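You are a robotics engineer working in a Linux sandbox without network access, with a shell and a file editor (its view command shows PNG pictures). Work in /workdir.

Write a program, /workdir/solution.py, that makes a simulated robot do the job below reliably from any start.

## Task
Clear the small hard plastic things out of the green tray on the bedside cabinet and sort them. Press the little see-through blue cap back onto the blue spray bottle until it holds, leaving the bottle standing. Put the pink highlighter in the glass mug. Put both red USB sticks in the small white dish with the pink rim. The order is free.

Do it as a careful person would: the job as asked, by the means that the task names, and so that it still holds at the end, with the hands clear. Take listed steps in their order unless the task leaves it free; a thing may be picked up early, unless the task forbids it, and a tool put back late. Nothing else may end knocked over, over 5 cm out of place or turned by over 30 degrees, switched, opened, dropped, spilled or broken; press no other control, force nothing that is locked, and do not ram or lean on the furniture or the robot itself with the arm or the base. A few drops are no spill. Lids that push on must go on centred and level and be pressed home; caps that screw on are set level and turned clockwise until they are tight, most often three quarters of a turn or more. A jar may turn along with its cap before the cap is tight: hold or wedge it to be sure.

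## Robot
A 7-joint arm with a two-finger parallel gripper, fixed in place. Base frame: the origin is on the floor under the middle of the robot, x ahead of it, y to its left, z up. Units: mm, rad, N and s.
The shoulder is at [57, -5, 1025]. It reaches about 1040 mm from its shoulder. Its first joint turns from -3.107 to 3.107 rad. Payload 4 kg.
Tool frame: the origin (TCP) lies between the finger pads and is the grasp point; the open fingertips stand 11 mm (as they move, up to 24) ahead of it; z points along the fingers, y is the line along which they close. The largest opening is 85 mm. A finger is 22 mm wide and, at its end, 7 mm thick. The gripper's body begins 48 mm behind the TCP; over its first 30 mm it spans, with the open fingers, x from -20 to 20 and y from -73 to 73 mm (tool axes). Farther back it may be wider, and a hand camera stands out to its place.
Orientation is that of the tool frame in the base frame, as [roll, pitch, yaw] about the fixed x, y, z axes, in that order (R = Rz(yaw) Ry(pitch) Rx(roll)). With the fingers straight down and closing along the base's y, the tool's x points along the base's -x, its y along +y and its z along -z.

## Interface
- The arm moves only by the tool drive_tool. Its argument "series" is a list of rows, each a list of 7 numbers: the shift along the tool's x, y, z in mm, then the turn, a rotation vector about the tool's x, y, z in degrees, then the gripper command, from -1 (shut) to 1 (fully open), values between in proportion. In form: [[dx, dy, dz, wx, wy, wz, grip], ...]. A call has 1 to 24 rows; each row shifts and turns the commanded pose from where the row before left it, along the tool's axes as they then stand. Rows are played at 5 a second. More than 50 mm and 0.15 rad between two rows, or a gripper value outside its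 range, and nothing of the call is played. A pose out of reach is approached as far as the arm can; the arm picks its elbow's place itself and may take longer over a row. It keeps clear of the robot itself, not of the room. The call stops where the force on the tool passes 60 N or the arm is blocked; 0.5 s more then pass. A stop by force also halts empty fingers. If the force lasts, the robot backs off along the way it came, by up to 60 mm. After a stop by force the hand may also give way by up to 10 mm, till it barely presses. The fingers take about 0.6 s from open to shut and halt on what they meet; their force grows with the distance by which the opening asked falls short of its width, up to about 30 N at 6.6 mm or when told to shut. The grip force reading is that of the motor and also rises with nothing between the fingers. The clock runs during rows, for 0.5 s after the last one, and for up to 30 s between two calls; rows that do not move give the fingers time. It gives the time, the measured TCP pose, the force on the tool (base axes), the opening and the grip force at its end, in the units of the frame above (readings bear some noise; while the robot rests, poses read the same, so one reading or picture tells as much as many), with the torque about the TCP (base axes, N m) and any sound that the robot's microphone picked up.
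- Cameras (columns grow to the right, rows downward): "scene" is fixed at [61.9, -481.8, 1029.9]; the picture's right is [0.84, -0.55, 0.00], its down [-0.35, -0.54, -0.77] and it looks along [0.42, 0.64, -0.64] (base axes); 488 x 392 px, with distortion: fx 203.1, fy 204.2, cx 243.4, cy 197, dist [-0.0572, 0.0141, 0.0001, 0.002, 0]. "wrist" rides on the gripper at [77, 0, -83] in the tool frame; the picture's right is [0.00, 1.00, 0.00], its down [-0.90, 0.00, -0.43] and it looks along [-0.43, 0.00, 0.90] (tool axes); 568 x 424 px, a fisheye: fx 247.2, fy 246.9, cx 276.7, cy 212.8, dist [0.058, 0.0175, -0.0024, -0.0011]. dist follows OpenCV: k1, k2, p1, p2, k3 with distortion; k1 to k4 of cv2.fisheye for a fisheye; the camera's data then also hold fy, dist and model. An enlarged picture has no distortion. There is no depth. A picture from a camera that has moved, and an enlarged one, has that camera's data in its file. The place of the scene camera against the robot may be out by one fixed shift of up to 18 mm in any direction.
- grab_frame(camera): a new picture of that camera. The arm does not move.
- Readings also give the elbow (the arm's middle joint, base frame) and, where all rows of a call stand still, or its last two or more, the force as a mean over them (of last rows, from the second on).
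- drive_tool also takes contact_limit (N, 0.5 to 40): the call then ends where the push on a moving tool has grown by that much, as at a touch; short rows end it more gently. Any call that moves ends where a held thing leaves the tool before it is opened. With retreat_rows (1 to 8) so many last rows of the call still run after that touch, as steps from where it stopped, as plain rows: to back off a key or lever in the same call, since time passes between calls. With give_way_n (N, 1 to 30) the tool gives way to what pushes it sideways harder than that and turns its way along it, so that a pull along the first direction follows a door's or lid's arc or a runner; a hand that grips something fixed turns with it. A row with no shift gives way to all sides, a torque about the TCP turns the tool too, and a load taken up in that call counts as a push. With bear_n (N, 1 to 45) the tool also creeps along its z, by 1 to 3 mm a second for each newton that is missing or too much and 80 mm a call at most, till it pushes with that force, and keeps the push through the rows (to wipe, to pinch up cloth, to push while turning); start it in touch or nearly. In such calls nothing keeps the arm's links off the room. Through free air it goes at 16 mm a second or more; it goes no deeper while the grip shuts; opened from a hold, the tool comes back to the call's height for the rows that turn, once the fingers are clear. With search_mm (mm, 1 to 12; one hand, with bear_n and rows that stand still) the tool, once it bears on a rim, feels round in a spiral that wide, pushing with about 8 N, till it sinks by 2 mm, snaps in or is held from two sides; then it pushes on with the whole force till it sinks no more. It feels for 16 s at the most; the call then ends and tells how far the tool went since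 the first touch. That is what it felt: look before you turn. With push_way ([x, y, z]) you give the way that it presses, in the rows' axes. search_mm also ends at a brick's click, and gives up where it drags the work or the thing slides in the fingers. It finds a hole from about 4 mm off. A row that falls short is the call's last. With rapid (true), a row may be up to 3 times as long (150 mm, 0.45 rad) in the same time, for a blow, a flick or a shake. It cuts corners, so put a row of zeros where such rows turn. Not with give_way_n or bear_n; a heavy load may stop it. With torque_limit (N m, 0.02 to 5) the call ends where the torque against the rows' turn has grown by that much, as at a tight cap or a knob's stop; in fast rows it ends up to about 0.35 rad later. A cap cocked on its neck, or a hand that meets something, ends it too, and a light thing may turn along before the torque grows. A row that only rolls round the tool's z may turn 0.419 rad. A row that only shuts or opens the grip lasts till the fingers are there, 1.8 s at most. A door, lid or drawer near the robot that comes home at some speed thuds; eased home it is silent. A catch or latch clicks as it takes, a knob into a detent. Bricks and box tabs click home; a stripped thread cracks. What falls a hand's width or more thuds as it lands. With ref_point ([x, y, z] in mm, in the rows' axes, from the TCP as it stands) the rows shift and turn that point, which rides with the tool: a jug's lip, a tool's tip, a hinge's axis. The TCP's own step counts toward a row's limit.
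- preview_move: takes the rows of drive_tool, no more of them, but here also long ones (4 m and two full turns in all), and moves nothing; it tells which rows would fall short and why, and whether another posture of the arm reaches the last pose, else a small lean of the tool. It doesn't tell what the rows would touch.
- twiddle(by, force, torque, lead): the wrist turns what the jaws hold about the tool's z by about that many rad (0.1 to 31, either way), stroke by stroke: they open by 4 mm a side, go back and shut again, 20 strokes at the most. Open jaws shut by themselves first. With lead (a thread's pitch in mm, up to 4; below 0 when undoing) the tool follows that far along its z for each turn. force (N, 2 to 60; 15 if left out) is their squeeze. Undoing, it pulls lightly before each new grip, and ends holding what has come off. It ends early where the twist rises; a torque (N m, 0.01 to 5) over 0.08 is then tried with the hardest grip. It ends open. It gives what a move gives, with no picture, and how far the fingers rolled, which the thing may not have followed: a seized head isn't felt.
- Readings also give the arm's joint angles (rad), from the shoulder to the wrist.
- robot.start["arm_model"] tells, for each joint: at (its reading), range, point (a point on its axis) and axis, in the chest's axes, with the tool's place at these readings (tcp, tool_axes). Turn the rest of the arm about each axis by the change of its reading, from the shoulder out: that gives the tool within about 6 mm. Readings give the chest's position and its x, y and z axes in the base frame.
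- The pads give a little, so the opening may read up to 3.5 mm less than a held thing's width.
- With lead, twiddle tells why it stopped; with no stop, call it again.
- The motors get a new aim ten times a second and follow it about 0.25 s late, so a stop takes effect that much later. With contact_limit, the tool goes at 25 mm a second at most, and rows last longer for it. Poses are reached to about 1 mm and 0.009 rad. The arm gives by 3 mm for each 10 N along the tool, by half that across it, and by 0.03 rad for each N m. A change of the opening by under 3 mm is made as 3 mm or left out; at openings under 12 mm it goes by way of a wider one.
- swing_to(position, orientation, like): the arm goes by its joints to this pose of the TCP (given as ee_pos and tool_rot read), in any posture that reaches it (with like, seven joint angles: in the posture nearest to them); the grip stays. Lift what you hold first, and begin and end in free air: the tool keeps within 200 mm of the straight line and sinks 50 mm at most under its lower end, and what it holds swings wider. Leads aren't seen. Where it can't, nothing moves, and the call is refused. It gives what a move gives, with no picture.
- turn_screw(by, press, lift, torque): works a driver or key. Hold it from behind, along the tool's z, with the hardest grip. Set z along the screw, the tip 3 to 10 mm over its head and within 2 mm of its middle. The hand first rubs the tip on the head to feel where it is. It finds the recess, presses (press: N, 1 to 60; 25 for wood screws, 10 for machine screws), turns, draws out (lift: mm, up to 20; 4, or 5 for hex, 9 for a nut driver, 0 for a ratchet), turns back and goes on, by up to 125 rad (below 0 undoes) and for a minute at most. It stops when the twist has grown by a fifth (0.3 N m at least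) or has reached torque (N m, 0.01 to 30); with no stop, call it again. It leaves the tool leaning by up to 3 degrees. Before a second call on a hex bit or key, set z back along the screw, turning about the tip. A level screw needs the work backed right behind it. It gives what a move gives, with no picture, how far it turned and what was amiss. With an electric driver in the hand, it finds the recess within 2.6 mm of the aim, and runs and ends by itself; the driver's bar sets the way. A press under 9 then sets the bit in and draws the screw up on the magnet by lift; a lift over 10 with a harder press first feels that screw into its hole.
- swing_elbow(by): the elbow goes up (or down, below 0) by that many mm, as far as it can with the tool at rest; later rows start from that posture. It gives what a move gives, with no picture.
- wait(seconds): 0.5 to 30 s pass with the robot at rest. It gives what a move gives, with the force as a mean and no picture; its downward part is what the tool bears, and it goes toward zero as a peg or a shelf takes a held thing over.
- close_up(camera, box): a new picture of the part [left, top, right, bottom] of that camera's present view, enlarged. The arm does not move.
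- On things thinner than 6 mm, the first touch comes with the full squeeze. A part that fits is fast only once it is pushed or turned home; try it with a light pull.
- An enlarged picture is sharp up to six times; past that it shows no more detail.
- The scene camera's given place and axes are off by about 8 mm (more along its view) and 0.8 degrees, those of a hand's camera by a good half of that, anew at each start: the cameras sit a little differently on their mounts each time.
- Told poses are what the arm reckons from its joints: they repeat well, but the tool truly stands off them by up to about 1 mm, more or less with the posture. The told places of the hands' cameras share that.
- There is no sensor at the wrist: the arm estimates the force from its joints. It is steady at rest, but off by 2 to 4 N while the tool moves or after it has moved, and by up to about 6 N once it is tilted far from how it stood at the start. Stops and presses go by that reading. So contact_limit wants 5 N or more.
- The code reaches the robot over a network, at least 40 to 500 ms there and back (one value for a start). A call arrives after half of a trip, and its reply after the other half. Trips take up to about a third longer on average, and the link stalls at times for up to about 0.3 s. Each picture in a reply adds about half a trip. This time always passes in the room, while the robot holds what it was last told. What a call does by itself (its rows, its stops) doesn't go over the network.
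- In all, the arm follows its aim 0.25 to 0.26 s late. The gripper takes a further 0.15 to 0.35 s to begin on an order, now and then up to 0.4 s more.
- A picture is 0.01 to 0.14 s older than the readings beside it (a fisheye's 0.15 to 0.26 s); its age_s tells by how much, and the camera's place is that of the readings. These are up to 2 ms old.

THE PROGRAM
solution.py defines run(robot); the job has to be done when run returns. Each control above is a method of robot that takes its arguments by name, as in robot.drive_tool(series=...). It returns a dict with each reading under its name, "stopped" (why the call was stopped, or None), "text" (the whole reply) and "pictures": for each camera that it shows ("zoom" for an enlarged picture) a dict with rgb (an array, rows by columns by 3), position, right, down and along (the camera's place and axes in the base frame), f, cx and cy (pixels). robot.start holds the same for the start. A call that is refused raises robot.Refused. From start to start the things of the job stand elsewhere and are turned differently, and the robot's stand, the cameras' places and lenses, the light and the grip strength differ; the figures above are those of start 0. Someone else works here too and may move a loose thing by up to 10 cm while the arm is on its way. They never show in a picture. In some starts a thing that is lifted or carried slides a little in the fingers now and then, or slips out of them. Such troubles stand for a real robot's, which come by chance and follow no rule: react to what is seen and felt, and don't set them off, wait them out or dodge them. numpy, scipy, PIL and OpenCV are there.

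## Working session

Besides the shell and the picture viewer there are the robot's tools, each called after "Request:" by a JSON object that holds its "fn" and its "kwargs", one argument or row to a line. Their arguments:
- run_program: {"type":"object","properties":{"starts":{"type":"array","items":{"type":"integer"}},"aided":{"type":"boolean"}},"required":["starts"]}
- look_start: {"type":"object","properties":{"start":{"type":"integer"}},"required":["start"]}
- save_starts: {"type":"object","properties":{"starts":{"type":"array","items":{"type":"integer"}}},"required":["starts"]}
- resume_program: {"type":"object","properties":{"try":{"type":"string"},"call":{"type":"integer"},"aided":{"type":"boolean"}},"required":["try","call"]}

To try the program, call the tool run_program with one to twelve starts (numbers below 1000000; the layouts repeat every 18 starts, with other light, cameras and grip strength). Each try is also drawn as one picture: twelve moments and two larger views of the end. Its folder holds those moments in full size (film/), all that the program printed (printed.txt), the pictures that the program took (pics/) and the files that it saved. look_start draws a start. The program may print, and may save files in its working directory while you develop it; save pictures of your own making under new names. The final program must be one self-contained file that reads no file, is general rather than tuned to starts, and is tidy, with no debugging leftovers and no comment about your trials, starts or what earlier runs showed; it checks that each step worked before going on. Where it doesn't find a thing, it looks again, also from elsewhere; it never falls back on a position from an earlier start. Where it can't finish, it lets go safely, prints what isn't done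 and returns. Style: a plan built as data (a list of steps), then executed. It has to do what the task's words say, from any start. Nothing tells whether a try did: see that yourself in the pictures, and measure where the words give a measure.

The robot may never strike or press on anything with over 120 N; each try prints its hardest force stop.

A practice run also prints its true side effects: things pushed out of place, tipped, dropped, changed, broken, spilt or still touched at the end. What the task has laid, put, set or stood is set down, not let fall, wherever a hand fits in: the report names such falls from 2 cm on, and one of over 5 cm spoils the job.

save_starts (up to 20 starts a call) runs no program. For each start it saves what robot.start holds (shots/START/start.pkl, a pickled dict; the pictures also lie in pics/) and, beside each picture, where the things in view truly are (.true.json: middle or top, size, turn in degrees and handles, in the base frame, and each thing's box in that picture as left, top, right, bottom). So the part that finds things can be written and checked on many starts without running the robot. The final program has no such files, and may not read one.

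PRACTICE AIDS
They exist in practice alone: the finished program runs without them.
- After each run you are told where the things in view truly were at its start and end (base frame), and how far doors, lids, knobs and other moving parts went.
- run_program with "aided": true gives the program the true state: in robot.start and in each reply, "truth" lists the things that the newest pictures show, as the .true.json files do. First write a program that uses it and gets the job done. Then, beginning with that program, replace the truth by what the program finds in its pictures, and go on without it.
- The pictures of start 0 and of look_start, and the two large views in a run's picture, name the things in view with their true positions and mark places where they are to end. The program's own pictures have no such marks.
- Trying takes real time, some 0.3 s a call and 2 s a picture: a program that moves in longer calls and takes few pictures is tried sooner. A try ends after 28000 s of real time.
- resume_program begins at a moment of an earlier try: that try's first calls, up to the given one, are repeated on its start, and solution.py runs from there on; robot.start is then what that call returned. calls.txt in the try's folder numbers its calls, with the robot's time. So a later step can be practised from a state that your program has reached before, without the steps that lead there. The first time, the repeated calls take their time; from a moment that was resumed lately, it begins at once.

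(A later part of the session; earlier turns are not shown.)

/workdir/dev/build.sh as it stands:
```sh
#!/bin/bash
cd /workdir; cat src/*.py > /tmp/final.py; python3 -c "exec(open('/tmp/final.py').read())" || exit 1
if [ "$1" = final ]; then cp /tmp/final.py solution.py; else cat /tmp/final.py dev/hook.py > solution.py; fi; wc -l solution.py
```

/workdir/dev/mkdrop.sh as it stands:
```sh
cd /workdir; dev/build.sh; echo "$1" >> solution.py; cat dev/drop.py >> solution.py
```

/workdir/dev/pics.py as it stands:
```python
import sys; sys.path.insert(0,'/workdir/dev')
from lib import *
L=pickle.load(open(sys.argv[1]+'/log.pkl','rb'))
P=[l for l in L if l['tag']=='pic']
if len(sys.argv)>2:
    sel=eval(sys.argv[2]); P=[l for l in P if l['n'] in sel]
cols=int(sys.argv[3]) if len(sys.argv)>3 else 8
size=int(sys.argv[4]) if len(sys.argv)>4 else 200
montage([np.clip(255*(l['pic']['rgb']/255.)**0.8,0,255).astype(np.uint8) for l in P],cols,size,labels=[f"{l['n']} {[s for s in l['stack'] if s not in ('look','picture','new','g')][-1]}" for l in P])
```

Request:
{"fn": "run_program", "kwargs": {
  "starts": [21,27,34,35],
  "aided": true
}}

```text
start 21: the program ran to its end; ended at 300 s after 173 calls; force stops 0; side effects: none; picture: runs/025_start21/film.png
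truly, at the start (base frame, mm): blue spray bottle middle [710.0, 280.0, 555.0], turned 55.0 degrees; highlighter middle [697.0, -60.0, 484.0], turned -45.0 degrees; glass mug middle [763.0, 211.0, 516.0], turned 45.0 degrees; usb stick middle [693.0, -99.0, 480.0], turned -45.0 degrees; trinket dish middle [528.0, 124.0, 484.0], turned 157.0 degrees; usb stick middle [720.0, -44.0, 480.0], turned -45.0 degrees; small tray middle [714.0, -78.0, 484.0], turned -45.0 degrees; spray cap middle [753.0, -117.0, 489.0], turned -45.0 degrees; blue spray button middle [710.0, 280.0, 650.0], slid to -0.0 (shut 0.0, open 5.0)
truly, at the end (base frame, mm): blue spray bottle middle [710.0, 280.0, 555.0], turned 55.0 degrees; highlighter middle [760.0, 208.0, 536.0], turned -135.0 degrees; glass mug middle [763.0, 211.0, 516.0], turned 45.0 degrees; usb stick middle [536.0, 131.0, 484.0], turned -49.0 degrees; trinket dish middle [527.0, 123.0, 484.0], turned 156.0 degrees; usb stick middle [520.0, 110.0, 486.0], turned -35.0 degrees; spray cap middle [710.0, 280.0, 649.0], turned -20.0 degrees; blue spray button middle [710.0, 280.0, 650.0], slid to -0.0 (shut 0.0, open 5.0); lotion pump middle [673.0, 321.0, 613.0], slid to -0.0 (shut 0.0, open 6.0); lotion pump bottle middle [674.0, 320.0, 537.0], turned -115.0 degrees; bedside charger middle [629.0, 274.0, 485.0], turned -155.0 degrees; bedside wide usb plug middle [648.0, 233.0, 486.0], turned -155.0 degrees; hair tie crimp middle [843.0, 102.0, 532.0], turned -44.0 degrees; bedside charging cable middle [717.0, 90.0, 474.0]; hair tie middle [857.0, 88.0, 532.0]; wipes lid middle [878.0, 69.0, 528.0], turned to -0.0 degrees (shut 0.0, open 150.0)
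truly, parts that move: blue spray button slides from 0 (shut) to 5 (open) mm: -0 at the start, -0 to -0 on the way, -0 at the end; lotion pump slides from 0 (shut) to 6 (open) mm: -0 at the start, -0 to -0 on the way, -0 at the end; clipper lever turns from 0 (shut) to 40 (open) degrees: -0 at the start, -0 to -0 on the way, -0 at the end; wipes lid turns from 0 (shut) to 150 (open) degrees: -0 at the start, -0 to -0 on the way, -0 at the end; upper inner bedside drawer slides from 0 (shut) to 226 (open) mm: 0 at the start, 0 to 0 on the way, 0 at the end
Setback: the cap slipped out of the fingers.
All done.

start 27: the program ran to its end; ended at 267 s after 168 calls; force stops 0; side effects: none; picture: runs/025_start27/film.png
truly, at the start (base frame, mm): blue spray bottle middle [556.0, 168.0, 555.0], turned -44.0 degrees; highlighter middle [732.0, -95.0, 484.0], turned -45.0 degrees; glass mug middle [798.0, 176.0, 516.0], turned 45.0 degrees; usb stick middle [728.0, -134.0, 480.0], turned -45.0 degrees; trinket dish middle [593.0, 7.0, 484.0], turned -153.0 degrees; usb stick middle [755.0, -79.0, 480.0], turned -45.0 degrees; blue spray button middle [556.0, 168.0, 650.0], slid to -0.0 (shut 0.0, open 5.0); small tray middle [750.0, -113.0, 484.0], turned -45.0 degrees; spray cap middle [788.0, -152.0, 489.0], turned -45.0 degrees; bedside charging cable middle [753.0, 55.0, 474.0]; bedside phone plug middle [822.0, -62.0, 475.0], turned 45.0 degrees; hair tie middle [893.0, 53.0, 532.0]; clipper lever middle [842.0, 16.0, 480.0], turned to -0.0 degrees (shut 0.0, open 40.0); nail clipper middle [843.0, 16.0, 476.0], turned -42.0 degrees; lotion pump middle [709.0, 285.0, 613.0], slid to -0.0 (shut 0.0, open 6.0); wipes lid middle [914.0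, 34.0, 528.0], turned to -0.0 degrees (shut 0.0, open 150.0)
truly, at the end (base frame, mm): blue spray bottle middle [557.0, 168.0, 555.0], turned -45.0 degrees; highlighter middle [795.0, 173.0, 536.0], turned -134.0 degrees; glass mug middle [798.0, 176.0, 516.0], turned 45.0 degrees; usb stick middle [582.0, -4.0, 487.0], turned -46.0 degrees; trinket dish middle [592.0, 8.0, 484.0], turned -155.0 degrees; usb stick middle [600.0, 15.0, 484.0], turned -46.0 degrees; spray cap middle [557.0, 168.0, 649.0], turned -29.0 degrees; blue spray button middle [557.0, 168.0, 650.0], slid to -0.0 (shut 0.0, open 5.0); lotion pump middle [709.0, 285.0, 613.0], slid to -0.0 (shut 0.0, open 6.0); bedside charger middle [664.0, 239.0, 485.0], turned -155.0 degrees; lotion pump bottle middle [709.0, 285.0, 537.0], turned -115.0 degrees; bedside wide usb plug middle [683.0, 197.0, 486.0], turned -155.0 degrees; bedside charging cable middle [753.0, 55.0, 474.0]; nail clipper middle [843.0, 16.0, 476.0], turned -42.0 degrees; clipper lever middle [842.0, 16.0, 480.0], turned to -0.0 degrees (shut 0.0, open 40.0); hair tie middle [893.0, 53.0, 532.0]
truly, parts that move: blue spray button slides from 0 (shut) to 5 (open) mm: -0 at the start, -0 to -0 on the way, -0 at the end; clipper lever turns from 0 (shut) to 40 (open) degrees: -0 at the start, -0 to -0 on the way, -0 at the end; lotion pump slides from 0 (shut) to 6 (open) mm: -0 at the start, -0 to -0 on the way, -0 at the end; wipes lid turns from 0 (shut) to 150 (open) degrees: -0 at the start, -0 to -0 on the way, -0 at the end; upper inner bedside drawer slides from 0 (shut) to 226 (open) mm: 0 at the start, 0 to 0 on the way, 0 at the end
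Setback: the cap slipped out of the fingers.
All done.

start 34: the program ran to its end; ended at 388 s after 216 calls; force stops 0; side effects: none; picture: runs/025_start34/film.png
truly, at the start (base frame, mm): blue spray bottle middle [639.0, 280.0, 555.0], turned 55.0 degrees; highlighter middle [626.0, -60.0, 484.0], turned -45.0 degrees; glass mug middle [692.0, 211.0, 516.0], turned 45.0 degrees; usb stick middle [622.0, -99.0, 480.0], turned -45.0 degrees; trinket dish middle [483.0, 60.0, 484.0], turned -171.0 degrees; usb stick middle [649.0, -44.0, 480.0], turned -45.0 degrees; spray cap middle [682.0, -117.0, 489.0], turned -45.0 degrees; small tray middle [643.0, -78.0, 484.0], turned -45.0 degrees
truly, at the end (base frame, mm): blue spray bottle middle [639.0, 279.0, 555.0], turned 55.0 degrees; highlighter middle [689.0, 208.0, 536.0], turned -133.0 degrees; glass mug middle [692.0, 211.0, 516.0], turned 45.0 degrees; usb stick middle [473.0, 48.0, 486.0], turned -49.0 degrees; trinket dish middle [481.0, 60.0, 484.0], turned -173.0 degrees; usb stick middle [490.0, 68.0, 484.0], turned -44.0 degrees; spray cap middle [639.0, 279.0, 649.0], turned 52.0 degrees; blue spray button middle [639.0, 279.0, 650.0], slid to -0.0 (shut 0.0, open 5.0); lotion pump middle [602.0, 321.0, 613.0], slid to -0.0 (shut 0.0, open 6.0); lotion pump bottle middle [603.0, 320.0, 537.0], turned -115.0 degrees; bedside charger middle [558.0, 274.0, 485.0], turned -155.0 degrees; bedside wide usb plug middle [577.0, 233.0, 486.0], turned -155.0 degrees; hair tie crimp middle [772.0, 102.0, 532.0], turned -44.0 degrees; bedside charging cable middle [647.0, 90.0, 474.0]; hair tie middle [786.0, 88.0, 532.0]; wipes lid middle [808.0, 69.0, 528.0], turned to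 -0.0 degrees (shut 0.0, open 150.0)
truly, parts that move: blue spray button slides from 0 (shut) to 5 (open) mm: -0 at the start, -0 to -0 on the way, -0 at the end; lotion pump slides from 0 (shut) to 6 (open) mm: -0 at the start, -0 to -0 on the way, -0 at the end; clipper lever turns from 0 (shut) to 40 (open) degrees: -0 at the start, -0 to -0 on the way, -0 at the end; wipes lid turns from 0 (shut) to 150 (open) degrees: -0 at the start, -0 to -0 on the way, -0 at the end; upper inner bedside drawer slides from 0 (shut) to 226 (open) mm: 0 at the start, 0 to 0 on the way, 0 at the end
Setback: the cap slipped out of the fingers.
All done.

start 35: the program ran to its end; ended at 417 s after 222 calls; force stops 0; side effects: none; picture: runs/025_start35/film.png
truly, at the start (base frame, mm): blue spray bottle middle [674.0, 245.0, 555.0], turned 55.0 degrees; highlighter middle [661.0, -95.0, 484.0], turned -45.0 degrees; glass mug middle [735.0, 168.0, 516.0], turned -44.0 degrees; usb stick middle [658.0, -134.0, 480.0], turned -45.0 degrees; trinket dish middle [472.0, 94.0, 484.0], turned -7.0 degrees; usb stick middle [685.0, -79.0, 480.0], turned -45.0 degrees; blue spray button middle [674.0, 245.0, 650.0], slid to -0.0 (shut 0.0, open 5.0); lotion pump middle [638.0, 286.0, 613.0], slid to -0.0 (shut 0.0, open 6.0); lotion pump bottle middle [638.0, 285.0, 537.0], turned -115.0 degrees; bedside charger middle [593.0, 239.0, 485.0], turned -155.0 degrees; bedside wide usb plug middle [612.0, 198.0, 486.0], turned -155.0 degrees; bedside socket switch middle [479.0, 458.0, 1046.0], turned to 5.0 degrees (shut -5.0, open 5.0); bedside charging cable middle [682.0, 55.0, 474.0]; hair tie middle [822.0, 53.0, 532.0]; clipper lever middle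 [772.0, 16.0, 480.0], turned to -0.0 degrees (shut 0.0, open 40.0); nail clipper middle [772.0, 16.0, 476.0], turned -42.0 degrees
truly, at the end (base frame, mm): blue spray bottle middle [675.0, 245.0, 555.0], turned 55.0 degrees; highlighter middle [734.0, 188.0, 536.0], turned -142.0 degrees; glass mug middle [735.0, 168.0, 516.0], turned -44.0 degrees; usb stick middle [458.0, 79.0, 488.0], turned -48.0 degrees; trinket dish middle [472.0, 94.0, 484.0], turned -6.0 degrees; usb stick middle [480.0, 102.0, 484.0], turned -46.0 degrees; spray cap middle [675.0, 245.0, 649.0], turned 36.0 degrees; blue spray button middle [675.0, 245.0, 650.0], slid to -0.0 (shut 0.0, open 5.0); lotion pump middle [638.0, 286.0, 613.0], slid to -0.0 (shut 0.0, open 6.0); lotion pump bottle middle [638.0, 285.0, 537.0], turned -115.0 degrees; bedside charger middle [593.0, 239.0, 485.0], turned -155.0 degrees; bedside wide usb plug middle [612.0, 198.0, 486.0], turned -155.0 degrees; hair tie crimp middle [808.0, 67.0, 532.0], turned -44.0 degrees; bedside charging cable middle [682.0, 55.0, 474.0]; hair tie middle [822.0, 53.0, 532.0]; wipes lid middle [843.0, 34.0, 528.0], turned to -0.0 degrees (shut 0.0, open 150.0)
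truly, parts that move: blue spray button slides from 0 (shut) to 5 (open) mm: -0 at the start, -0 to -0 on the way, -0 at the end; lotion pump slides from 0 (shut) to 6 (open) mm: -0 at the start, -0 to -0 on the way, -0 at the end; bedside socket switch turns from -5 (shut) to 5 (open) degrees: 5 at the start, 5 to 5 on the way, 5 at the end; clipper lever turns from 0 (shut) to 40 (open) degrees: -0 at the start, -0 to -0 on the way, -0 at the end; wipes lid turns from 0 (shut) to 150 (open) degrees: -0 at the start, -0 to -0 on the way, -0 at the end; upper inner bedside drawer slides from 0 (shut) to 226 (open) mm: 0 at the start, 0 to 0 on the way, 0 at the end
Setback: the cap slipped out of the fingers.
All done.
```

```bash
cd /workdir && for s in 21 27 34 35; do echo == $s; sed -n '/DROP/,$p' runs/025_start$s/notes.txt | grep -E "DROP|inspect cap|choose (cap|tray)|hold|press|SETB" | grep -v "SETBACK in"| cut -c1-150; done; grep -h -E "inspect (high|USB|cap)" runs/025*/notes.txt | cut -c1-150 | head -24; python3 dev/pics.py runs/025_start35 "[$(grep -E 'inspect|hold' runs/025_start35/notes.txt | sed 's/\].*//; s/\[//' | paste -sd,)]" 6 250
```

```text
== 21
[123] DROP cap [ 741.  -116.6  539.6]
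[126] SETBACK pick the cap slipped out of the fingers
[133] choose cap [748.1 -88.5 508.2] yaw 225 tilt -15 open 44 gap 28.3
[138] inspect cap (array([752.6, -82.7, 474.9]), array([ 0.6,  1.3, -1.1]), 'yaw 114.1', [-0.0, 0.0, 1.0], ['0.86', '0.88'])
[138] choose cap [748.1 -87.2 506.7] yaw 225 tilt -15 open 44 gap 28.6
[144] hold cap [ 2.5  0.  32. ] slant 15.1 [ 0.2  0.5 -0.9] 23.2
[149] hold cap [ 2.4  0.  32.1] slant 15.1 [-0.5  0.  -1. ] 23.2
[162] press [705.4 276.6 666.3] True [([704.9, 276.6, 699.8], 0.1), ([704.9, 276.4, 673.6], 1.8), ([704.9, 276.4, 671.8], 1.1), ([705.0, 276.7, 669.8]
== 27
[117] DROP cap [ 776.6 -150.3  541.1]
[120] SETBACK pick the cap slipped out of the fingers
[127] choose cap [ 789.2 -136.8  507.5] yaw 210 tilt -15 open 44 gap 14.0
[132] inspect cap (array([ 794.3, -132. ,  475.9]), array([-0.7, -0. , -0.1]), 'yaw 114.6', [-0.0, 0.0, 1.0], ['0.95', '0.88'])
[132] choose cap [ 788.9 -135.2  507.7] yaw 210 tilt -15 open 44 gap 15.3
[140] hold cap [ 1.3  0.1 31.4] slant 15.4 [ 0.7  0.2 -0.4] 23.2
[145] hold cap [ 1.2  0.1 31.5] slant 15.4 [-0.1 -0.1 -0. ] 23.2
[156] press [551.3 161.8 669.1] True [([551.2, 162.5, 673.3], 0.0), ([550.1, 161.3, 671.5], -0.9), ([551.4, 162.5, 672.7], -0.2), ([551.4, 162.3, 671.
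== 34
[123] DROP cap [ 673.4 -112.8  540.8]
[126] SETBACK pick the cap slipped out of the fingers
[133] choose cap [694.6 -56.4 510.1] yaw 256 tilt 43 open 40 gap 5.0
[138] inspect cap (array([692.6, -85.7, 487.2]), array([ 0. , -0.9, -0.5]), 'yaw 76.7', [-1.0, -0.0, 0.03], ['0.90', '0.90'])
[138] choose cap [693.2 -56.9 508.6] yaw 259 tilt 43 open 40 gap 4.0
[145] hold cap [ 4.7  0.4 34.7] slant 43.5 [0.4 0.4 0.5] 23.2
[145] choose tray [633.7 -93.1 505.8] yaw 240 tilt -44 open 35 gap 17.3
[155] choose cap [641.7 -79.5 509. ] yaw 225 tilt -15 open 44 gap 41.0
[160] inspect cap (array([646.2, -73.7, 475.3]), array([ 1.2,  0.3, -0.7]), 'yaw 108.9', [0.0, -0.0, 1.0], ['0.88', '0.89'])
[160] choose cap [641.8 -78.2 507.1] yaw 225 tilt -15 open 44 gap 39.1
[167] hold cap [ 3.6 -0.  30.5] slant 15.1 [-0.2 -0.5  0.8] 23.2
[173] hold cap [ 4.  -0.  30.5] slant 16.2 [ 0.7 -0.2 -0.4] 23.2
[185] press [637.8 277.4 669.6] False [([636.2, 276.0, 670.8], -1.3), ([636.7, 277.1, 672.0], -1.3), ([635.7, 277.4, 671.3], -1.3), ([636.7, 277.4, 67
[190] press [637.4 277.6 669.5] False [([637.5, 277.3, 669.6], 6.2), ([637.6, 277.0, 669.5], 10.1), ([637.8, 277.4, 669.6], 13.2), ([637.6, 276.7, 669
[196] press [638.5 278.  669.8] False [([637.9, 277.8, 669.7], 6.6), ([637.4, 277.6, 669.5], 10.5), ([637.6, 277.7, 669.7], 2.6), ([637.5, 277.4, 670.
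[205] press [637.3 277.7 669.3] True [([636.5, 277.7, 671.1], 0.0), ([636.2, 276.7, 671.0], -0.3), ([635.3, 277.0, 671.4], -0.2), ([635.3, 277.0, 671.
== 35
[120] DROP cap [ 706.4 -150.9  540.8]
[123] SETBACK pick the cap slipped out of the fingers
[130] choose cap [ 684.5 -188.6  507.9] yaw 225 tilt -15 open 33 gap 7.2
[135] inspect cap (array([ 687.4, -180.5,  502.9]), array([-0.7, -0.6,  0.9]), 'yaw 54.5', [-0.01, -0.0, -1.0], ['0.92', '0.93'])
[135] choose cap [ 687.3 -163.4  504.7] yaw 270 tilt 45 open 33 gap 5.3
[139] inspect cap (array([ 688.1, -180.7,  503.6]), array([ 0.1, -0.6,  1.6]), 'yaw 54.5', [0.01, -0.01, -1.0], ['0.89', '0.90'])
[139] choose cap [ 688.1 -163.4  505.4] yaw 270 tilt 45 open 33 gap 5.9
[145] hold cap [10.3 -0.  12.8] slant 135.1 [-0.7  0.   2.1] 23.7
[145] choose tray [638.4 -92.3 504. ] yaw 255 tilt -45 open 36 gap 13.3
[155] choose cap [636.8 -85.  507.9] yaw 225 tilt -15 open 44 gap 9.7
[160] inspect cap (array([638.5, -90.3, 488. ]), array([-0.2, -0.7, -0.1]), 'yaw -105.0', [-1.0, 0.0, -0.01], ['0.85', '0.84'])
[160] choose cap [643.4 -62.3 506.2] yaw 255 tilt 44 open 40 gap 4.9
[165] inspect cap (array([639. , -90.8, 488.3]), array([ 0.3, -1.2,  0.3]), 'yaw -104.8', [-1.0, 0.0, -0.0], ['0.94', '0.95'])
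[165] choose cap [643.9 -62.7 506.6] yaw 255 tilt 44 open 40 gap 5.6
[171] hold cap [ 7.   0.3 33.1] slant 44.7 [-0.  -1.2  0.1] 23.7
[171] choose tray [ 669.8 -129.5  504.8] yaw 240 tilt -45 open 36 gap 15.0
[181] choose cap [ 675.2 -119.9  507.9] yaw 225 tilt -15 open 44 gap 41.0
[186] inspect cap (array([ 679. , -113.5,  476.1]), array([-1. , -0.5,  0.1]), 'yaw 24.8', [0.0, 0.0, 1.0], ['0.83', '0.86'])
[186] choose cap [ 674.6 -117.9  507.9] yaw 225 tilt -15 open 44 gap 41.0
[195] hold cap [ 2.1 -0.1 33.2] slant 15.4 [ 0.1 -0.8 -0.5] 23.1
[201] hold cap [ 2.  -0.1 33.2] slant 15.4 [ 0.6 -1.1 -0.7] 23.1
[211] press [669.1 239.  667.8] True [([669.4, 239.2, 702.0], -1.8), ([669.2, 238.8, 675.4], -0.6), ([669.2, 239.0, 673.4], -0.6), ([669.7, 239.2, 671
[24] inspect highlighter (array([698. , -61.3, 484.8]), array([ 1. , -1.3,  0.8]), 'yaw -45.1', [0.0, 0.0, 1.0], ['0.97', '0.97'])
[57] inspect USB stick (array([688.2, -92.8, 480.4]), array([0.2, 1.3, 0.4]), 'yaw -45.0', [0.0, -0.0, 1.0], ['0.99', '0.99'])
[86] inspect USB stick (array([715.4, -38.6, 480.3]), array([0.3, 0.5, 0.3]), 'yaw -44.9', [-0.0, -0.0, 1.0], ['0.99', '0.99'])
[115] inspect cap (array([ 753.1, -115.6,  475.1]), array([ 0.1,  1.4, -0.9]), 'yaw 107.0', [-0.0, -0.0, 1.0], ['0.89', '0.87'])
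[138] inspect cap (array([752.6, -82.7, 474.9]), array([ 0.6,  1.3, -1.1]), 'yaw 114.1', [-0.0, 0.0, 1.0], ['0.86', '0.88'])
[24] inspect highlighter (array([733.4, -97.1, 484.5]), array([ 1.4, -2.1,  0.5]), 'yaw -45.1', [0.0, -0.0, 1.0], ['0.97', '0.97'])
[55] inspect USB stick (array([ 723.8, -129.8,  480.6]), array([ 0.7, -0.8,  0.6]), 'yaw -44.9', [-0.0, 0.0, 1.0], ['0.99', '0.99'])
[84] inspect USB stick (array([750.2, -74.5, 480.1]), array([ 0.2, -0.5,  0.1]), 'yaw -44.9', [0.0, -0.0, 1.0], ['0.99', '0.96'])
[112] inspect cap (array([ 787.9, -152.2,  476.2]), array([-0.1, -0.2,  0.2]), 'yaw 148.4', [-0.0, 0.0, 1.0], ['0.97', '0.88'])
[132] inspect cap (array([ 794.3, -132. ,  475.9]), array([-0.7, -0. , -0.1]), 'yaw 114.6', [-0.0, 0.0, 1.0], ['0.95', '0.88'])
[24] inspect highlighter (array([626.4, -61.1, 484.6]), array([ 0.4, -1.1,  0.6]), 'yaw -45.1', [-0.0, -0.0, 1.0], ['0.97', '0.99'])
[56] inspect USB stick (array([645.2, -40.8, 480.4]), array([ 1.1, -1.7,  0.4]), 'yaw -45.2', [0.0, 0.0, 1.0], ['0.99', '0.96'])
[88] inspect USB stick (array([618.3, -95.6, 481.2]), array([ 1.2, -1.6,  1.2]), 'yaw -45.2', [0.0, 0.0, 1.0], ['0.99', '0.99'])
[118] inspect cap (array([ 682.5, -116.8,  477.1]), array([0.5, 0.2, 1.1]), 'yaw 151.1', [-0.0, -0.0, 1.0], ['0.90', '0.96'])
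[138] inspect cap (array([692.6, -85.7, 487.2]), array([ 0. , -0.9, -0.5]), 'yaw 76.7', [-1.0, -0.0, 0.03], ['0.90', '0.90'])
[160] inspect cap (array([646.2, -73.7, 475.3]), array([ 1.2,  0.3, -0.7]), 'yaw 108.9', [0.0, -0.0, 1.0], ['0.88', '0.89'])
[24] inspect highlighter (array([663.5, -97.8, 484.9]), array([ 2.5, -2.8,  0.9]), 'yaw -45.2', [0.0, 0.0, 1.0], ['0.99', '0.99'])
[56] inspect USB stick (array([680. , -74. , 480.6]), array([-0.1,  0. ,  0.6]), 'yaw -45.1', [0.0, -0.0, 1.0], ['0.99', '0.99'])
[86] inspect USB stick (array([ 652.8, -129.5,  479.9]), array([-0.3, -0.5,  0.3]), 'yaw -44.9', [0.06, 0.0, 1.0], ['0.99', '0.99'])
[115] inspect cap (array([ 717.6, -152.4,  475.7]), array([-0.4, -0.4, -0.3]), 'yaw 119.4', [-0.0, 0.0, 1.0], ['0.98', '0.84'])
[135] inspect cap (array([ 687.4, -180.5,  502.9]), array([-0.7, -0.6,  0.9]), 'yaw 54.5', [-0.01, -0.0, -1.0], ['0.92', '0.93'])
[139] inspect cap (array([ 688.1, -180.7,  503.6]), array([ 0.1, -0.6,  1.6]), 'yaw 54.5', [0.01, -0.01, -1.0], ['0.89', '0.90'])
[160] inspect cap (array([638.5, -90.3, 488. ]), array([-0.2, -0.7, -0.1]), 'yaw -105.0', [-1.0, 0.0, -0.01], ['0.85', '0.84'])
[165] inspect cap (array([639. , -90.8, 488.3]), array([ 0.3, -1.2,  0.3]), 'yaw -104.8', [-1.0, 0.0, -0.0], ['0.94', '0.95'])
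```

View /tmp/a.png

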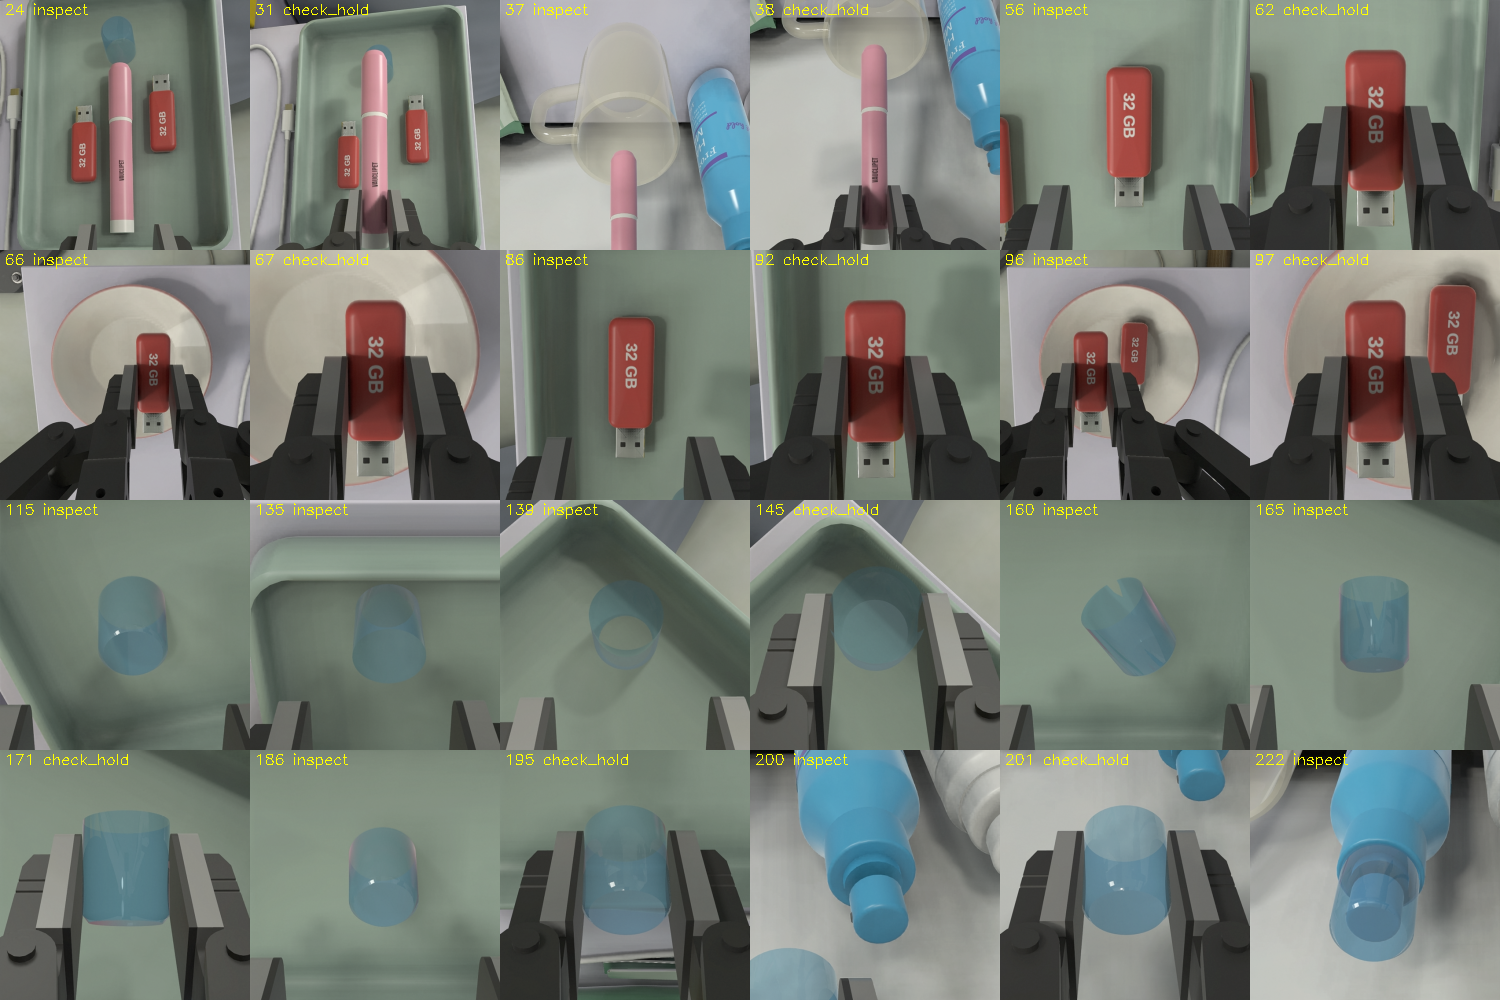

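```bash
cd /workdir && bash dev/mkdrop.sh "SEED=5; SHARE=0.65; LIFT=0; TILT=0; BUDGET={'highlighter':1,'USB stick':1}"
```

```text
1363 solution.py
```

Request:
{"fn": "run_program", "kwargs": {
  "starts": [36,37,38,39,40,41],
  "aided": true
}}

```text
start 36: the program ran to its end; ended at 331 s after 201 calls; force stops 0; side effects: none; picture: runs/026_start36/film.png
truly, at the start (base frame, mm): blue spray bottle middle [745.0, 245.0, 555.0], turned 55.0 degrees; highlighter middle [732.0, -95.0, 484.0], turned -45.0 degrees; glass mug middle [798.0, 176.0, 516.0], turned 45.0 degrees; usb stick middle [728.0, -134.0, 480.0], turned -45.0 degrees; trinket dish middle [536.0, 99.0, 484.0], turned -11.0 degrees; usb stick middle [755.0, -79.0, 480.0], turned -45.0 degrees; small tray middle [750.0, -113.0, 484.0], turned -45.0 degrees
truly, at the end (base frame, mm): blue spray bottle middle [746.0, 245.0, 555.0], turned 55.0 degrees; highlighter middle [795.0, 173.0, 536.0], turned -137.0 degrees; glass mug middle [798.0, 176.0, 516.0], turned 45.0 degrees; usb stick middle [553.0, 109.0, 488.0], turned -54.0 degrees; trinket dish middle [535.0, 100.0, 484.0], turned -11.0 degrees; usb stick middle [527.0, 92.0, 484.0], turned -46.0 degrees; spray cap middle [746.0, 245.0, 649.0], turned -30.0 degrees; blue spray button middle [746.0, 245.0, 650.0], slid to -0.0 (shut 0.0, open 5.0); lotion pump middle [709.0, 285.0, 613.0], slid to -0.0 (shut 0.0, open 6.0); lotion pump bottle middle [709.0, 285.0, 537.0], turned -115.0 degrees; bedside charger middle [664.0, 239.0, 485.0], turned -155.0 degrees; bedside wide usb plug middle [683.0, 197.0, 486.0], turned -155.0 degrees; hair tie crimp middle [878.0, 66.0, 532.0], turned -44.0 degrees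; bedside charging cable middle [753.0, 55.0, 474.0]; hair tie middle [893.0, 53.0, 532.0]; wipes lid middle [914.0, 34.0, 528.0], turned to -0.0 degrees (shut 0.0, open 150.0)
truly, parts that move: blue spray button slides from 0 (shut) to 5 (open) mm: -0 at the start, -0 to -0 on the way, -0 at the end; lotion pump slides from 0 (shut) to 6 (open) mm: -0 at the start, -0 to -0 on the way, -0 at the end; clipper lever turns from 0 (shut) to 40 (open) degrees: -0 at the start, -0 to -0 on the way, -0 at the end; wipes lid turns from 0 (shut) to 150 (open) degrees: -0 at the start, -0 to -0 on the way, -0 at the end; upper inner bedside drawer slides from 0 (shut) to 226 (open) mm: 0 at the start, 0 to 0 on the way, 0 at the end
Setback: the highlighter slipped out of the fingers.
Setback: the USB stick slipped out of the fingers.
All done.

start 37: the program ran to its end; ended at 403 s after 235 calls; force stops 0; side effects: none; picture: runs/026_start37/film.png
truly, at the start (base frame, mm): blue spray bottle middle [710.0, 209.0, 555.0], turned 55.0 degrees; highlighter middle [697.0, -131.0, 484.0], turned -45.0 degrees; glass mug middle [763.0, 140.0, 516.0], turned 45.0 degrees; usb stick middle [693.0, -170.0, 480.0], turned -45.0 degrees; trinket dish middle [529.0, -10.0, 484.0], turned -138.0 degrees; usb stick middle [720.0, -115.0, 480.0], turned -45.0 degrees
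truly, at the end (base frame, mm): blue spray bottle middle [709.0, 208.0, 555.0], turned 55.0 degrees; highlighter middle [760.0, 138.0, 536.0], turned -133.0 degrees; glass mug middle [763.0, 140.0, 516.0], turned 45.0 degrees; usb stick middle [543.0, -3.0, 487.0], turned -59.0 degrees; trinket dish middle [528.0, -9.0, 484.0], turned -139.0 degrees; usb stick middle [520.0, -18.0, 484.0], turned -48.0 degrees; spray cap middle [709.0, 208.0, 649.0], turned -17.0 degrees; blue spray button middle [709.0, 208.0, 650.0], slid to -0.0 (shut 0.0, open 5.0); lotion pump middle [673.0, 250.0, 613.0], slid to -0.0 (shut 0.0, open 6.0); lotion pump bottle middle [674.0, 250.0, 537.0], turned -115.0 degrees; bedside charger middle [629.0, 203.0, 485.0], turned -155.0 degrees; bedside wide usb plug middle [648.0, 162.0, 486.0], turned -155.0 degrees; hair tie crimp middle [843.0, 31.0, 532.0], turned -44.0 degrees; bedside charging cable middle [717.0, 19.0, 474.0]; hair tie middle [857.0, 18.0, 532.0]; wipes lid middle [878.0, -1.0, 528.0], turned to -0.0 degrees (shut 0.0, open 150.0)
truly, parts that move: blue spray button slides from 0 (shut) to 5 (open) mm: -0 at the start, -0 to -0 on the way, -0 at the end; lotion pump slides from 0 (shut) to 6 (open) mm: -0 at the start, -0 to -0 on the way, -0 at the end; bedside socket switch turns from -5 (shut) to 5 (open) degrees: 5 at the start, 5 to 5 on the way, 5 at the end; clipper lever turns from 0 (shut) to 40 (open) degrees: -0 at the start, -0 to -0 on the way, -0 at the end; wipes lid turns from 0 (shut) to 150 (open) degrees: -0 at the start, -0 to -0 on the way, -0 at the end; upper inner bedside drawer slides from 0 (shut) to 226 (open) mm: 0 at the start, 0 to 0 on the way, 0 at the end
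Setback: the highlighter slipped out of the fingers.
Setback: the USB stick slipped out of the fingers.
All done.

start 38: the program ran to its end; ended at 475 s after 223 calls; force stops 0; side effects: none; picture: runs/026_start38/film.png
truly, at the start (base frame, mm): blue spray bottle middle [675.0, 245.0, 555.0], turned 55.0 degrees; highlighter middle [661.0, -95.0, 484.0], turned -45.0 degrees; glass mug middle [727.0, 176.0, 516.0], turned 45.0 degrees; usb stick middle [658.0, -134.0, 480.0], turned -45.0 degrees; trinket dish middle [432.0, 86.0, 484.0], turned -50.0 degrees; usb stick middle [684.0, -79.0, 480.0], turned -45.0 degrees; small tray middle [679.0, -113.0, 484.0], turned -45.0 degrees; spray cap middle [718.0, -152.0, 489.0], turned -45.0 degrees; bedside phone plug middle [751.0, -62.0, 475.0], turned 45.0 degrees; bedside charging cable middle [682.0, 55.0, 474.0]; clipper lever middle [772.0, 16.0, 480.0], turned to -0.0 degrees (shut 0.0, open 40.0); nail clipper middle [772.0, 16.0, 476.0], turned -42.0 degrees; blue spray button middle [675.0, 245.0, 650.0], slid to -0.0 (shut 0.0, open 5.0)
truly, at the end (base frame, mm): blue spray bottle middle [675.0, 245.0, 555.0], turned 55.0 degrees; highlighter middle [724.0, 173.0, 536.0], turned -138.0 degrees; glass mug middle [727.0, 176.0, 516.0], turned 45.0 degrees; usb stick middle [441.0, 93.0, 484.0], turned -50.0 degrees; trinket dish middle [431.0, 86.0, 484.0], turned -52.0 degrees; usb stick middle [422.0, 74.0, 487.0], turned -46.0 degrees; spray cap middle [675.0, 245.0, 649.0], turned -30.0 degrees; blue spray button middle [675.0, 245.0, 650.0], slid to -0.0 (shut 0.0, open 5.0); lotion pump middle [638.0, 285.0, 613.0], slid to -0.0 (shut 0.0, open 6.0); lotion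 pump bottle middle [639.0, 285.0, 537.0], turned -115.0 degrees; bedside charger middle [593.0, 239.0, 485.0], turned -155.0 degrees; bedside wide usb plug middle [612.0, 197.0, 486.0], turned -155.0 degrees; hair tie crimp middle [808.0, 66.0, 532.0], turned -44.0 degrees; bedside charging cable middle [682.0, 55.0, 474.0]; hair tie middle [822.0, 53.0, 532.0]; wipes lid middle [843.0, 34.0, 528.0], turned to -0.0 degrees (shut 0.0, open 150.0)
truly, parts that move: clipper lever turns from 0 (shut) to 40 (open) degrees: -0 at the start, -0 to -0 on the way, -0 at the end; blue spray button slides from 0 (shut) to 5 (open) mm: -0 at the start, -0 to -0 on the way, -0 at the end; lotion pump slides from 0 (shut) to 6 (open) mm: -0 at the start, -0 to -0 on the way, -0 at the end; wipes lid turns from 0 (shut) to 150 (open) degrees: -0 at the start, -0 to -0 on the way, -0 at the end; upper inner bedside drawer slides from 0 (shut) to 226 (open) mm: 0 at the start, 0 to 0 on the way, 0 at the end
Setback: the highlighter slipped out of the fingers.
Setback: the USB stick slipped out of the fingers.
All done.

start 39: the program ran to its end; ended at 388 s after 235 calls; force stops 0; side effects: none; picture: runs/026_start39/film.png
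truly, at the start (base frame, mm): blue spray bottle middle [710.0, 280.0, 555.0], turned 55.0 degrees; highlighter middle [697.0, -60.0, 484.0], turned -45.0 degrees; glass mug middle [763.0, 211.0, 516.0], turned 45.0 degrees; usb stick middle [693.0, -99.0, 480.0], turned -45.0 degrees; trinket dish middle [528.0, 124.0, 484.0], turned 157.0 degrees; usb stick middle [720.0, -44.0, 480.0], turned -45.0 degrees; spray cap middle [753.0, -116.0, 489.0], turned -45.0 degrees; small tray middle [714.0, -77.0, 484.0], turned -45.0 degrees; bedside phone plug middle [786.0, -26.0, 475.0], turned 45.0 degrees; bedside charging cable middle [717.0, 90.0, 474.0]; clipper lever middle [807.0, 52.0, 480.0], turned to -0.0 degrees (shut 0.0, open 40.0); nail clipper middle [808.0, 51.0, 476.0], turned -42.0 degrees; blue spray button middle [710.0, 280.0, 650.0], slid to -0.0 (shut 0.0, open 5.0); wipes lid middle [878.0, 70.0, 528.0], turned to -0.0 degrees (shut 0.0, open 150.0)
truly, at the end (base frame, mm): blue spray bottle middle [710.0, 280.0, 555.0], turned 55.0 degrees; highlighter middle [759.0, 209.0, 536.0], turned -135.0 degrees; glass mug middle [763.0, 211.0, 516.0], turned 45.0 degrees; usb stick middle [520.0, 116.0, 484.0], turned -43.0 degrees; trinket dish middle [527.0, 125.0, 484.0], turned 158.0 degrees; usb stick middle [538.0, 131.0, 484.0], turned -57.0 degrees; spray cap middle [710.0, 280.0, 649.0], turned -44.0 degrees; blue spray button middle [710.0, 280.0, 650.0], slid to -0.0 (shut 0.0, open 5.0); lotion pump middle [673.0, 321.0, 613.0], slid to -0.0 (shut 0.0, open 6.0); lotion pump bottle middle [674.0, 321.0, 537.0], turned -115.0 degrees; bedside charger middle [628.0, 274.0, 485.0], turned -155.0 degrees; bedside wide usb plug middle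 [648.0, 233.0, 486.0], turned -155.0 degrees; hair tie crimp middle [843.0, 102.0, 532.0], turned -44.0 degrees; bedside charging cable middle [717.0, 90.0, 474.0]; hair tie middle [857.0, 89.0, 532.0]; wipes lid middle [878.0, 70.0, 528.0], turned to -0.0 degrees (shut 0.0, open 150.0)
truly, parts that move: clipper lever turns from 0 (shut) to 40 (open) degrees: -0 at the start, -0 to -0 on the way, -0 at the end; blue spray button slides from 0 (shut) to 5 (open) mm: -0 at the start, -0 to -0 on the way, -0 at the end; wipes lid turns from 0 (shut) to 150 (open) degrees: -0 at the start, -0 to -0 on the way, -0 at the end; lotion pump slides from 0 (shut) to 6 (open) mm: -0 at the start, -0 to -0 on the way, -0 at the end; upper inner bedside drawer slides from 0 (shut) to 226 (open) mm: 0 at the start, 0 to 0 on the way, 0 at the end
Setback: the highlighter slipped out of the fingers.
Setback: the USB stick slipped out of the fingers.
All done.

start 40: the program ran to its end; ended at 412 s after 219 calls; force stops 0; side effects: none; picture: runs/026_start40/film.png
truly, at the start (base frame, mm): blue spray bottle middle [639.0, 280.0, 555.0], turned 55.0 degrees; highlighter middle [626.0, -60.0, 484.0], turned -45.0 degrees; glass mug middle [692.0, 211.0, 516.0], turned 45.0 degrees; usb stick middle [622.0, -99.0, 480.0], turned -45.0 degrees; trinket dish middle [421.0, 141.0, 484.0], turned 148.0 degrees; usb stick middle [649.0, -44.0, 480.0], turned -45.0 degrees; blue spray button middle [639.0, 280.0, 650.0], slid to -0.0 (shut 0.0, open 5.0); hair tie middle [786.0, 88.0, 532.0]; small tray middle [643.0, -78.0, 484.0], turned -45.0 degrees; bedside charging cable middle [647.0, 90.0, 474.0]; wipes lid middle [808.0, 69.0, 528.0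], turned to -0.0 degrees (shut 0.0, open 150.0); spray cap middle [682.0, -117.0, 489.0], turned -45.0 degrees; bedside phone plug middle [715.0, -27.0, 475.0], turned 45.0 degrees; lotion pump middle [602.0, 321.0, 613.0], slid to -0.0 (shut 0.0, open 6.0); clipper lever middle [736.0, 51.0, 480.0], turned to -0.0 degrees (shut 0.0, open 40.0); nail clipper middle [737.0, 51.0, 476.0], turned -42.0 degrees
truly, at the end (base frame, mm): blue spray bottle middle [640.0, 280.0, 555.0], turned 55.0 degrees; highlighter middle [689.0, 209.0, 537.0], turned -134.0 degrees; glass mug middle [692.0, 211.0, 516.0], turned 45.0 degrees; usb stick middle [410.0, 129.0, 487.0], turned -47.0 degrees; trinket dish middle [421.0, 141.0, 484.0], turned 149.0 degrees; usb stick middle [430.0, 149.0, 484.0], turned -46.0 degrees; spray cap middle [640.0, 280.0, 649.0], turned -15.0 degrees; blue spray button middle [640.0, 280.0, 650.0], slid to -0.0 (shut 0.0, open 5.0); lotion pump middle [602.0, 321.0, 613.0], slid to -0.0 (shut 0.0, open 6.0); lotion pump bottle middle [603.0, 320.0, 537.0], turned -115.0 degrees; bedside charger middle [558.0, 274.0, 485.0], turned -155.0 degrees; bedside wide usb plug middle [577.0, 233.0, 486.0], turned -155.0 degrees; hair tie crimp middle [772.0, 102.0, 532.0], turned -44.0 degrees; bedside charging cable middle [647.0, 90.0, 474.0]; hair tie middle [786.0, 88.0, 532.0]; wipes lid middle [808.0, 69.0, 528.0], turned to -0.0 degrees (shut 0.0, open 150.0)
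truly, parts that move: blue spray button slides from 0 (shut) to 5 (open) mm: -0 at the start, -0 to -0 on the way, -0 at the end; wipes lid turns from 0 (shut) to 150 (open) degrees: -0 at the start, -0 to -0 on the way, -0 at the end; lotion pump slides from 0 (shut) to 6 (open) mm: -0 at the start, -0 to -0 on the way, -0 at the end; clipper lever turns from 0 (shut) to 40 (open) degrees: -0 at the start, -0 to -0 on the way, -0 at the end; upper inner bedside drawer slides from 0 (shut) to 226 (open) mm: 0 at the start, 0 to 0 on the way, 0 at the end
Setback: the highlighter slipped out of the fingers.
Setback: the USB stick slipped out of the fingers.
All done.

start 41: the program ran to its end; ended at 773 s after 372 calls; force stops 0; side effects: none; picture: runs/026_start41/film.png
truly, at the start (base frame, mm): blue spray bottle middle [639.0, 209.0, 555.0], turned 55.0 degrees; highlighter middle [626.0, -131.0, 484.0], turned -45.0 degrees; glass mug middle [692.0, 140.0, 516.0], turned 45.0 degrees; usb stick middle [622.0, -170.0, 480.0], turned -45.0 degrees; trinket dish middle [448.0, 23.0, 484.0], turned -94.0 degrees; usb stick middle [649.0, -115.0, 480.0], turned -45.0 degrees; blue spray button middle [639.0, 209.0, 650.0], slid to -0.0 (shut 0.0, open 5.0); small tray middle [643.0, -148.0, 484.0], turned -45.0 degrees; lotion pump middle [602.0, 250.0, 613.0], slid to -0.0 (shut 0.0, open 6.0); bedside charging cable middle [647.0, 19.0, 474.0]; spray cap middle [682.0, -187.0, 489.0], turned -45.0 degrees; hair tie middle [786.0, 18.0, 532.0]; bedside phone plug middle [715.0, -97.0, 475.0], turned 45.0 degrees; clipper lever middle [736.0, -19.0, 480.0], turned to -0.0 degrees (shut 0.0, open 40.0); wipes lid middle [808.0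, -1.0, 528.0], turned to -0.0 degrees (shut 0.0, open 150.0); nail clipper middle [737.0, -20.0, 476.0], turned -42.0 degrees
truly, at the end (base frame, mm): blue spray bottle middle [639.0, 209.0, 555.0], turned 55.0 degrees; highlighter middle [652.0, 172.0, 480.0], turned -132.0 degrees; glass mug middle [692.0, 140.0, 516.0], turned 45.0 degrees; usb stick middle [453.0, 30.0, 484.0], turned -44.0 degrees; trinket dish middle [444.0, 22.0, 484.0], turned -92.0 degrees; usb stick middle [439.0, 11.0, 484.0], turned -32.0 degrees; spray cap middle [639.0, 209.0, 649.0], turned -31.0 degrees; blue spray button middle [639.0, 209.0, 650.0], slid to -0.0 (shut 0.0, open 5.0); hair tie middle [786.0, 18.0, 532.0]; wipes lid middle [808.0, -1.0, 528.0], turned to -0.0 degrees (shut 0.0, open 150.0); clipper lever middle [736.0, -19.0, 480.0], turned to -0.0 degrees (shut 0.0, open 40.0); bedside charging cable middle [647.0, 19.0, 474.0]; nail clipper middle [737.0, -20.0, 476.0], turned -42.0 degrees; bedside phone plug middle [715.0, -97.0, 475.0], turned 45.0 degrees; wet wipes pack middle [808.0, -1.0, 499.0], turned -43.0 degrees; small tray middle [643.0, -148.0, 484.0], turned -45.0 degrees
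truly, parts that move: blue spray button slides from 0 (shut) to 5 (open) mm: -0 at the start, -0 to -0 on the way, -0 at the end; lotion pump slides from 0 (shut) to 6 (open) mm: -0 at the start, -0 to -0 on the way, -0 at the end; clipper lever turns from 0 (shut) to 40 (open) degrees: -0 at the start, -0 to -0 on the way, -0 at the end; wipes lid turns from 0 (shut) to 150 (open) degrees: -0 at the start, -0 to -0 on the way, -0 at the end; bedside socket switch turns from -5 (shut) to 5 (open) degrees: 5 at the start, 5 to 5 on the way, 5 at the end; upper inner bedside drawer slides from 0 (shut) to 226 (open) mm: 0 at the start, 0 to 0 on the way, 0 at the end
Setback: the highlighter slipped out of the fingers.
Setback: the highlighter slipped out of the fingers.
Setback: the highlighter is no longer where it was.
Setback: the highlighter is no longer where it was.
Setback: the USB stick slipped out of the fingers.
Setback: the USB stick is no longer where it was.
Setback: the highlighter is no longer where it was.
Setback: the highlighter is no longer where it was.
Setback: the highlighter is no longer where it was.
Setback: the highlighter is no longer where it was.
Setback: the highlighter is no longer where it was.
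Setback: the highlighter is no longer where it was.
Setback: the highlighter is no longer where it was.
Setback: the highlighter is no longer where it was.
Not achieved: the highlighter is in the mug.
```

```bash
cd /workdir && grep -vE "SETBACK in|read top" runs/026_start41/notes.txt | cut -c1-180 | head -42; python3 dev/pics.py runs/026_start41 "[$(grep -E 'inspect high|hold high|confirm high' runs/026_start41/notes.txt | head -12| sed 's/\].*//; s/\[//' | paste -sd,)]" 4 380
```

```text
[6] mount True [-2.4  3.2  2.6]
[22] choose highlighter [ 590.4 -102.4  507.1] yaw -46 tilt 35 open 25 gap 4.2
[29] inspect highlighter (array([ 626.9, -133.4,  485.5]), array([ 0.9, -2.4,  1.5]), 'yaw -45.2', [0.0, -0.0, 1.0], ['0.97', '0.99'])
[29] choose highlighter [587.6 -97.8 508. ] yaw -45 tilt 35 open 31 gap 6.2
[32] confirm highlighter True 0.99 [-0.5  0.7  0.4] off: ['0.08', '0.30', '0.19', '0.07', '0.32', '0.01']
[35] DROP highlighter [586.8 -97.2 530.6]
[38] SETBACK pick the highlighter slipped out of the fingers
[45] choose highlighter [588.1 -98.4 507.5] yaw -45 tilt 35 open 31 gap 4.6
[51] inspect highlighter (array([ 626.2, -129.3,  485.5]), array([ 1.2, -2.3,  1.5]), 'yaw -44.0', [-0.0, -0.0, 1.0], ['0.97', '0.99'])
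[51] choose highlighter [586.2 -94.5 508. ] yaw -44 tilt 35 open 31 gap 7.1
[54] confirm highlighter True 0.99 [-0.5  0.5  0.3] off: ['0.04', '0.15', '0.14', '0.08', '0.30', '0.00']
[58] hold highlighter [29.5 -0.3 48.4] slant 55.6 [ 0.7 -2.   1.3] 16.0
[58] choose mug [673.9 123.4 594.3] yaw 225 tilt -41 open 30 gap 40.9
[59]     drive_tool {} stopped in row 24: the held thing left the to [] [639.4 142.8 694.5] [0.3 0.5 0.3] 0.0
[60] SETBACK stand_in_mug the highlighter slipped out of the fingers
[67] choose highlighter [599.6 112.2 504.7] yaw 49 tilt 35 open 31 gap 6.2
[73] inspect highlighter (array([635.6, 155.7, 479.1]), array([-16.4, -16.3,  -0.9]), 'yaw -132.4', [0.0, 0.0, 1.0], ['0.42', '0.58'])
[73] choose highlighter [603.9 121.1 498.9] yaw 48 tilt 35 open 31 gap 3.6
[75] confirm highlighter False 0.51 [ 1.8  1.7 -0.2] off: ['0.00', '0.03', '0.01', '0.07', '0.00', '0.01']
[75] SETBACK pick the highlighter is no longer where it was
[83] choose highlighter [593.1 106.  504.7] yaw 49 tilt 35 open 31 gap 8.0
[89] inspect highlighter (array([631.3, 151.2, 480.6]), array([-20.7, -20.8,   0.6]), 'yaw -132.4', [0.0, 0.0, 1.0], ['0.45', '0.55'])
[89] choose highlighter [599.6 116.5 500.3] yaw 48 tilt 35 open 31 gap 4.0
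[91] confirm highlighter False 0.49 [ 0.5  0.5 -0.3] off: ['0.03', '0.10', '0.01', '0.10', '0.00', '0.00']
[91] SETBACK pick the highlighter is no longer where it was
[99] choose USB stick [ 643.8 -111.8  503.8] yaw 134 tilt 12 open 31 gap 8.8
[106] inspect USB stick (array([ 643.7, -108.6,  479.8]), array([-0.4,  1.4, -0.2]), 'yaw -44.9', [0.0, 0.0, 1.0], ['0.99', '0.99'])
[106] choose USB stick [ 649.4 -114.3  502.9] yaw 135 tilt 12 open 31 gap 6.6
[108] confirm USB stick True 0.97 [0.1 0.2 0. ] off: ['0.00', '0.08', '0.04', '0.00', '0.15', '0.03']
[111] DROP USB stick [ 649.2 -115.4  525.4]
[114] SETBACK pick the USB stick slipped out of the fingers
[123] choose USB stick [ 643.1 -110.9  503.8] yaw 135 tilt 12 open 31 gap 8.6
[130] inspect USB stick (array([ 643. , -107.6,  479.1]), array([-1. ,  1.5, -0.9]), 'yaw -44.6', [0.0, 0.0, 1.0], ['0.99', '0.99'])
[130] choose USB stick [ 648.8 -113.3  502.2] yaw 135 tilt 12 open 31 gap 5.9
[134] confirm USB stick False 0.00 [0. 0. 0.] off: ['0.00', '0.00', '0.00', '0.00', '0.00', '0.00']
[134] SETBACK pick the USB stick is no longer where it was
[143] choose USB stick [ 616.5 -167.3  503.8] yaw 135 tilt 12 open 31 gap 4.8
[150] inspect USB stick (array([ 616.8, -163.5,  480.2]), array([-0.3,  1.5,  0.2]), 'yaw -45.0', [0.0, 0.0, 1.0], ['0.99', '0.99'])
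[150] choose USB stick [ 622.5 -169.2  503.3] yaw 135 tilt 12 open 31 gap 7.7
[152] confirm USB stick True 0.99 [ 0.4 -0.2 -0. ] off: ['0.01', '0.08', '0.03', '0.00', '0.18', '0.03']
[156] hold USB stick [ 2.7 -0.3 24.1] slant -103.7 [-0.1  0.8 -0.8] 18.0
[156] choose dish [457.6  32.4 512.4] yaw 135 tilt 14 open 25 gap 45.3
```

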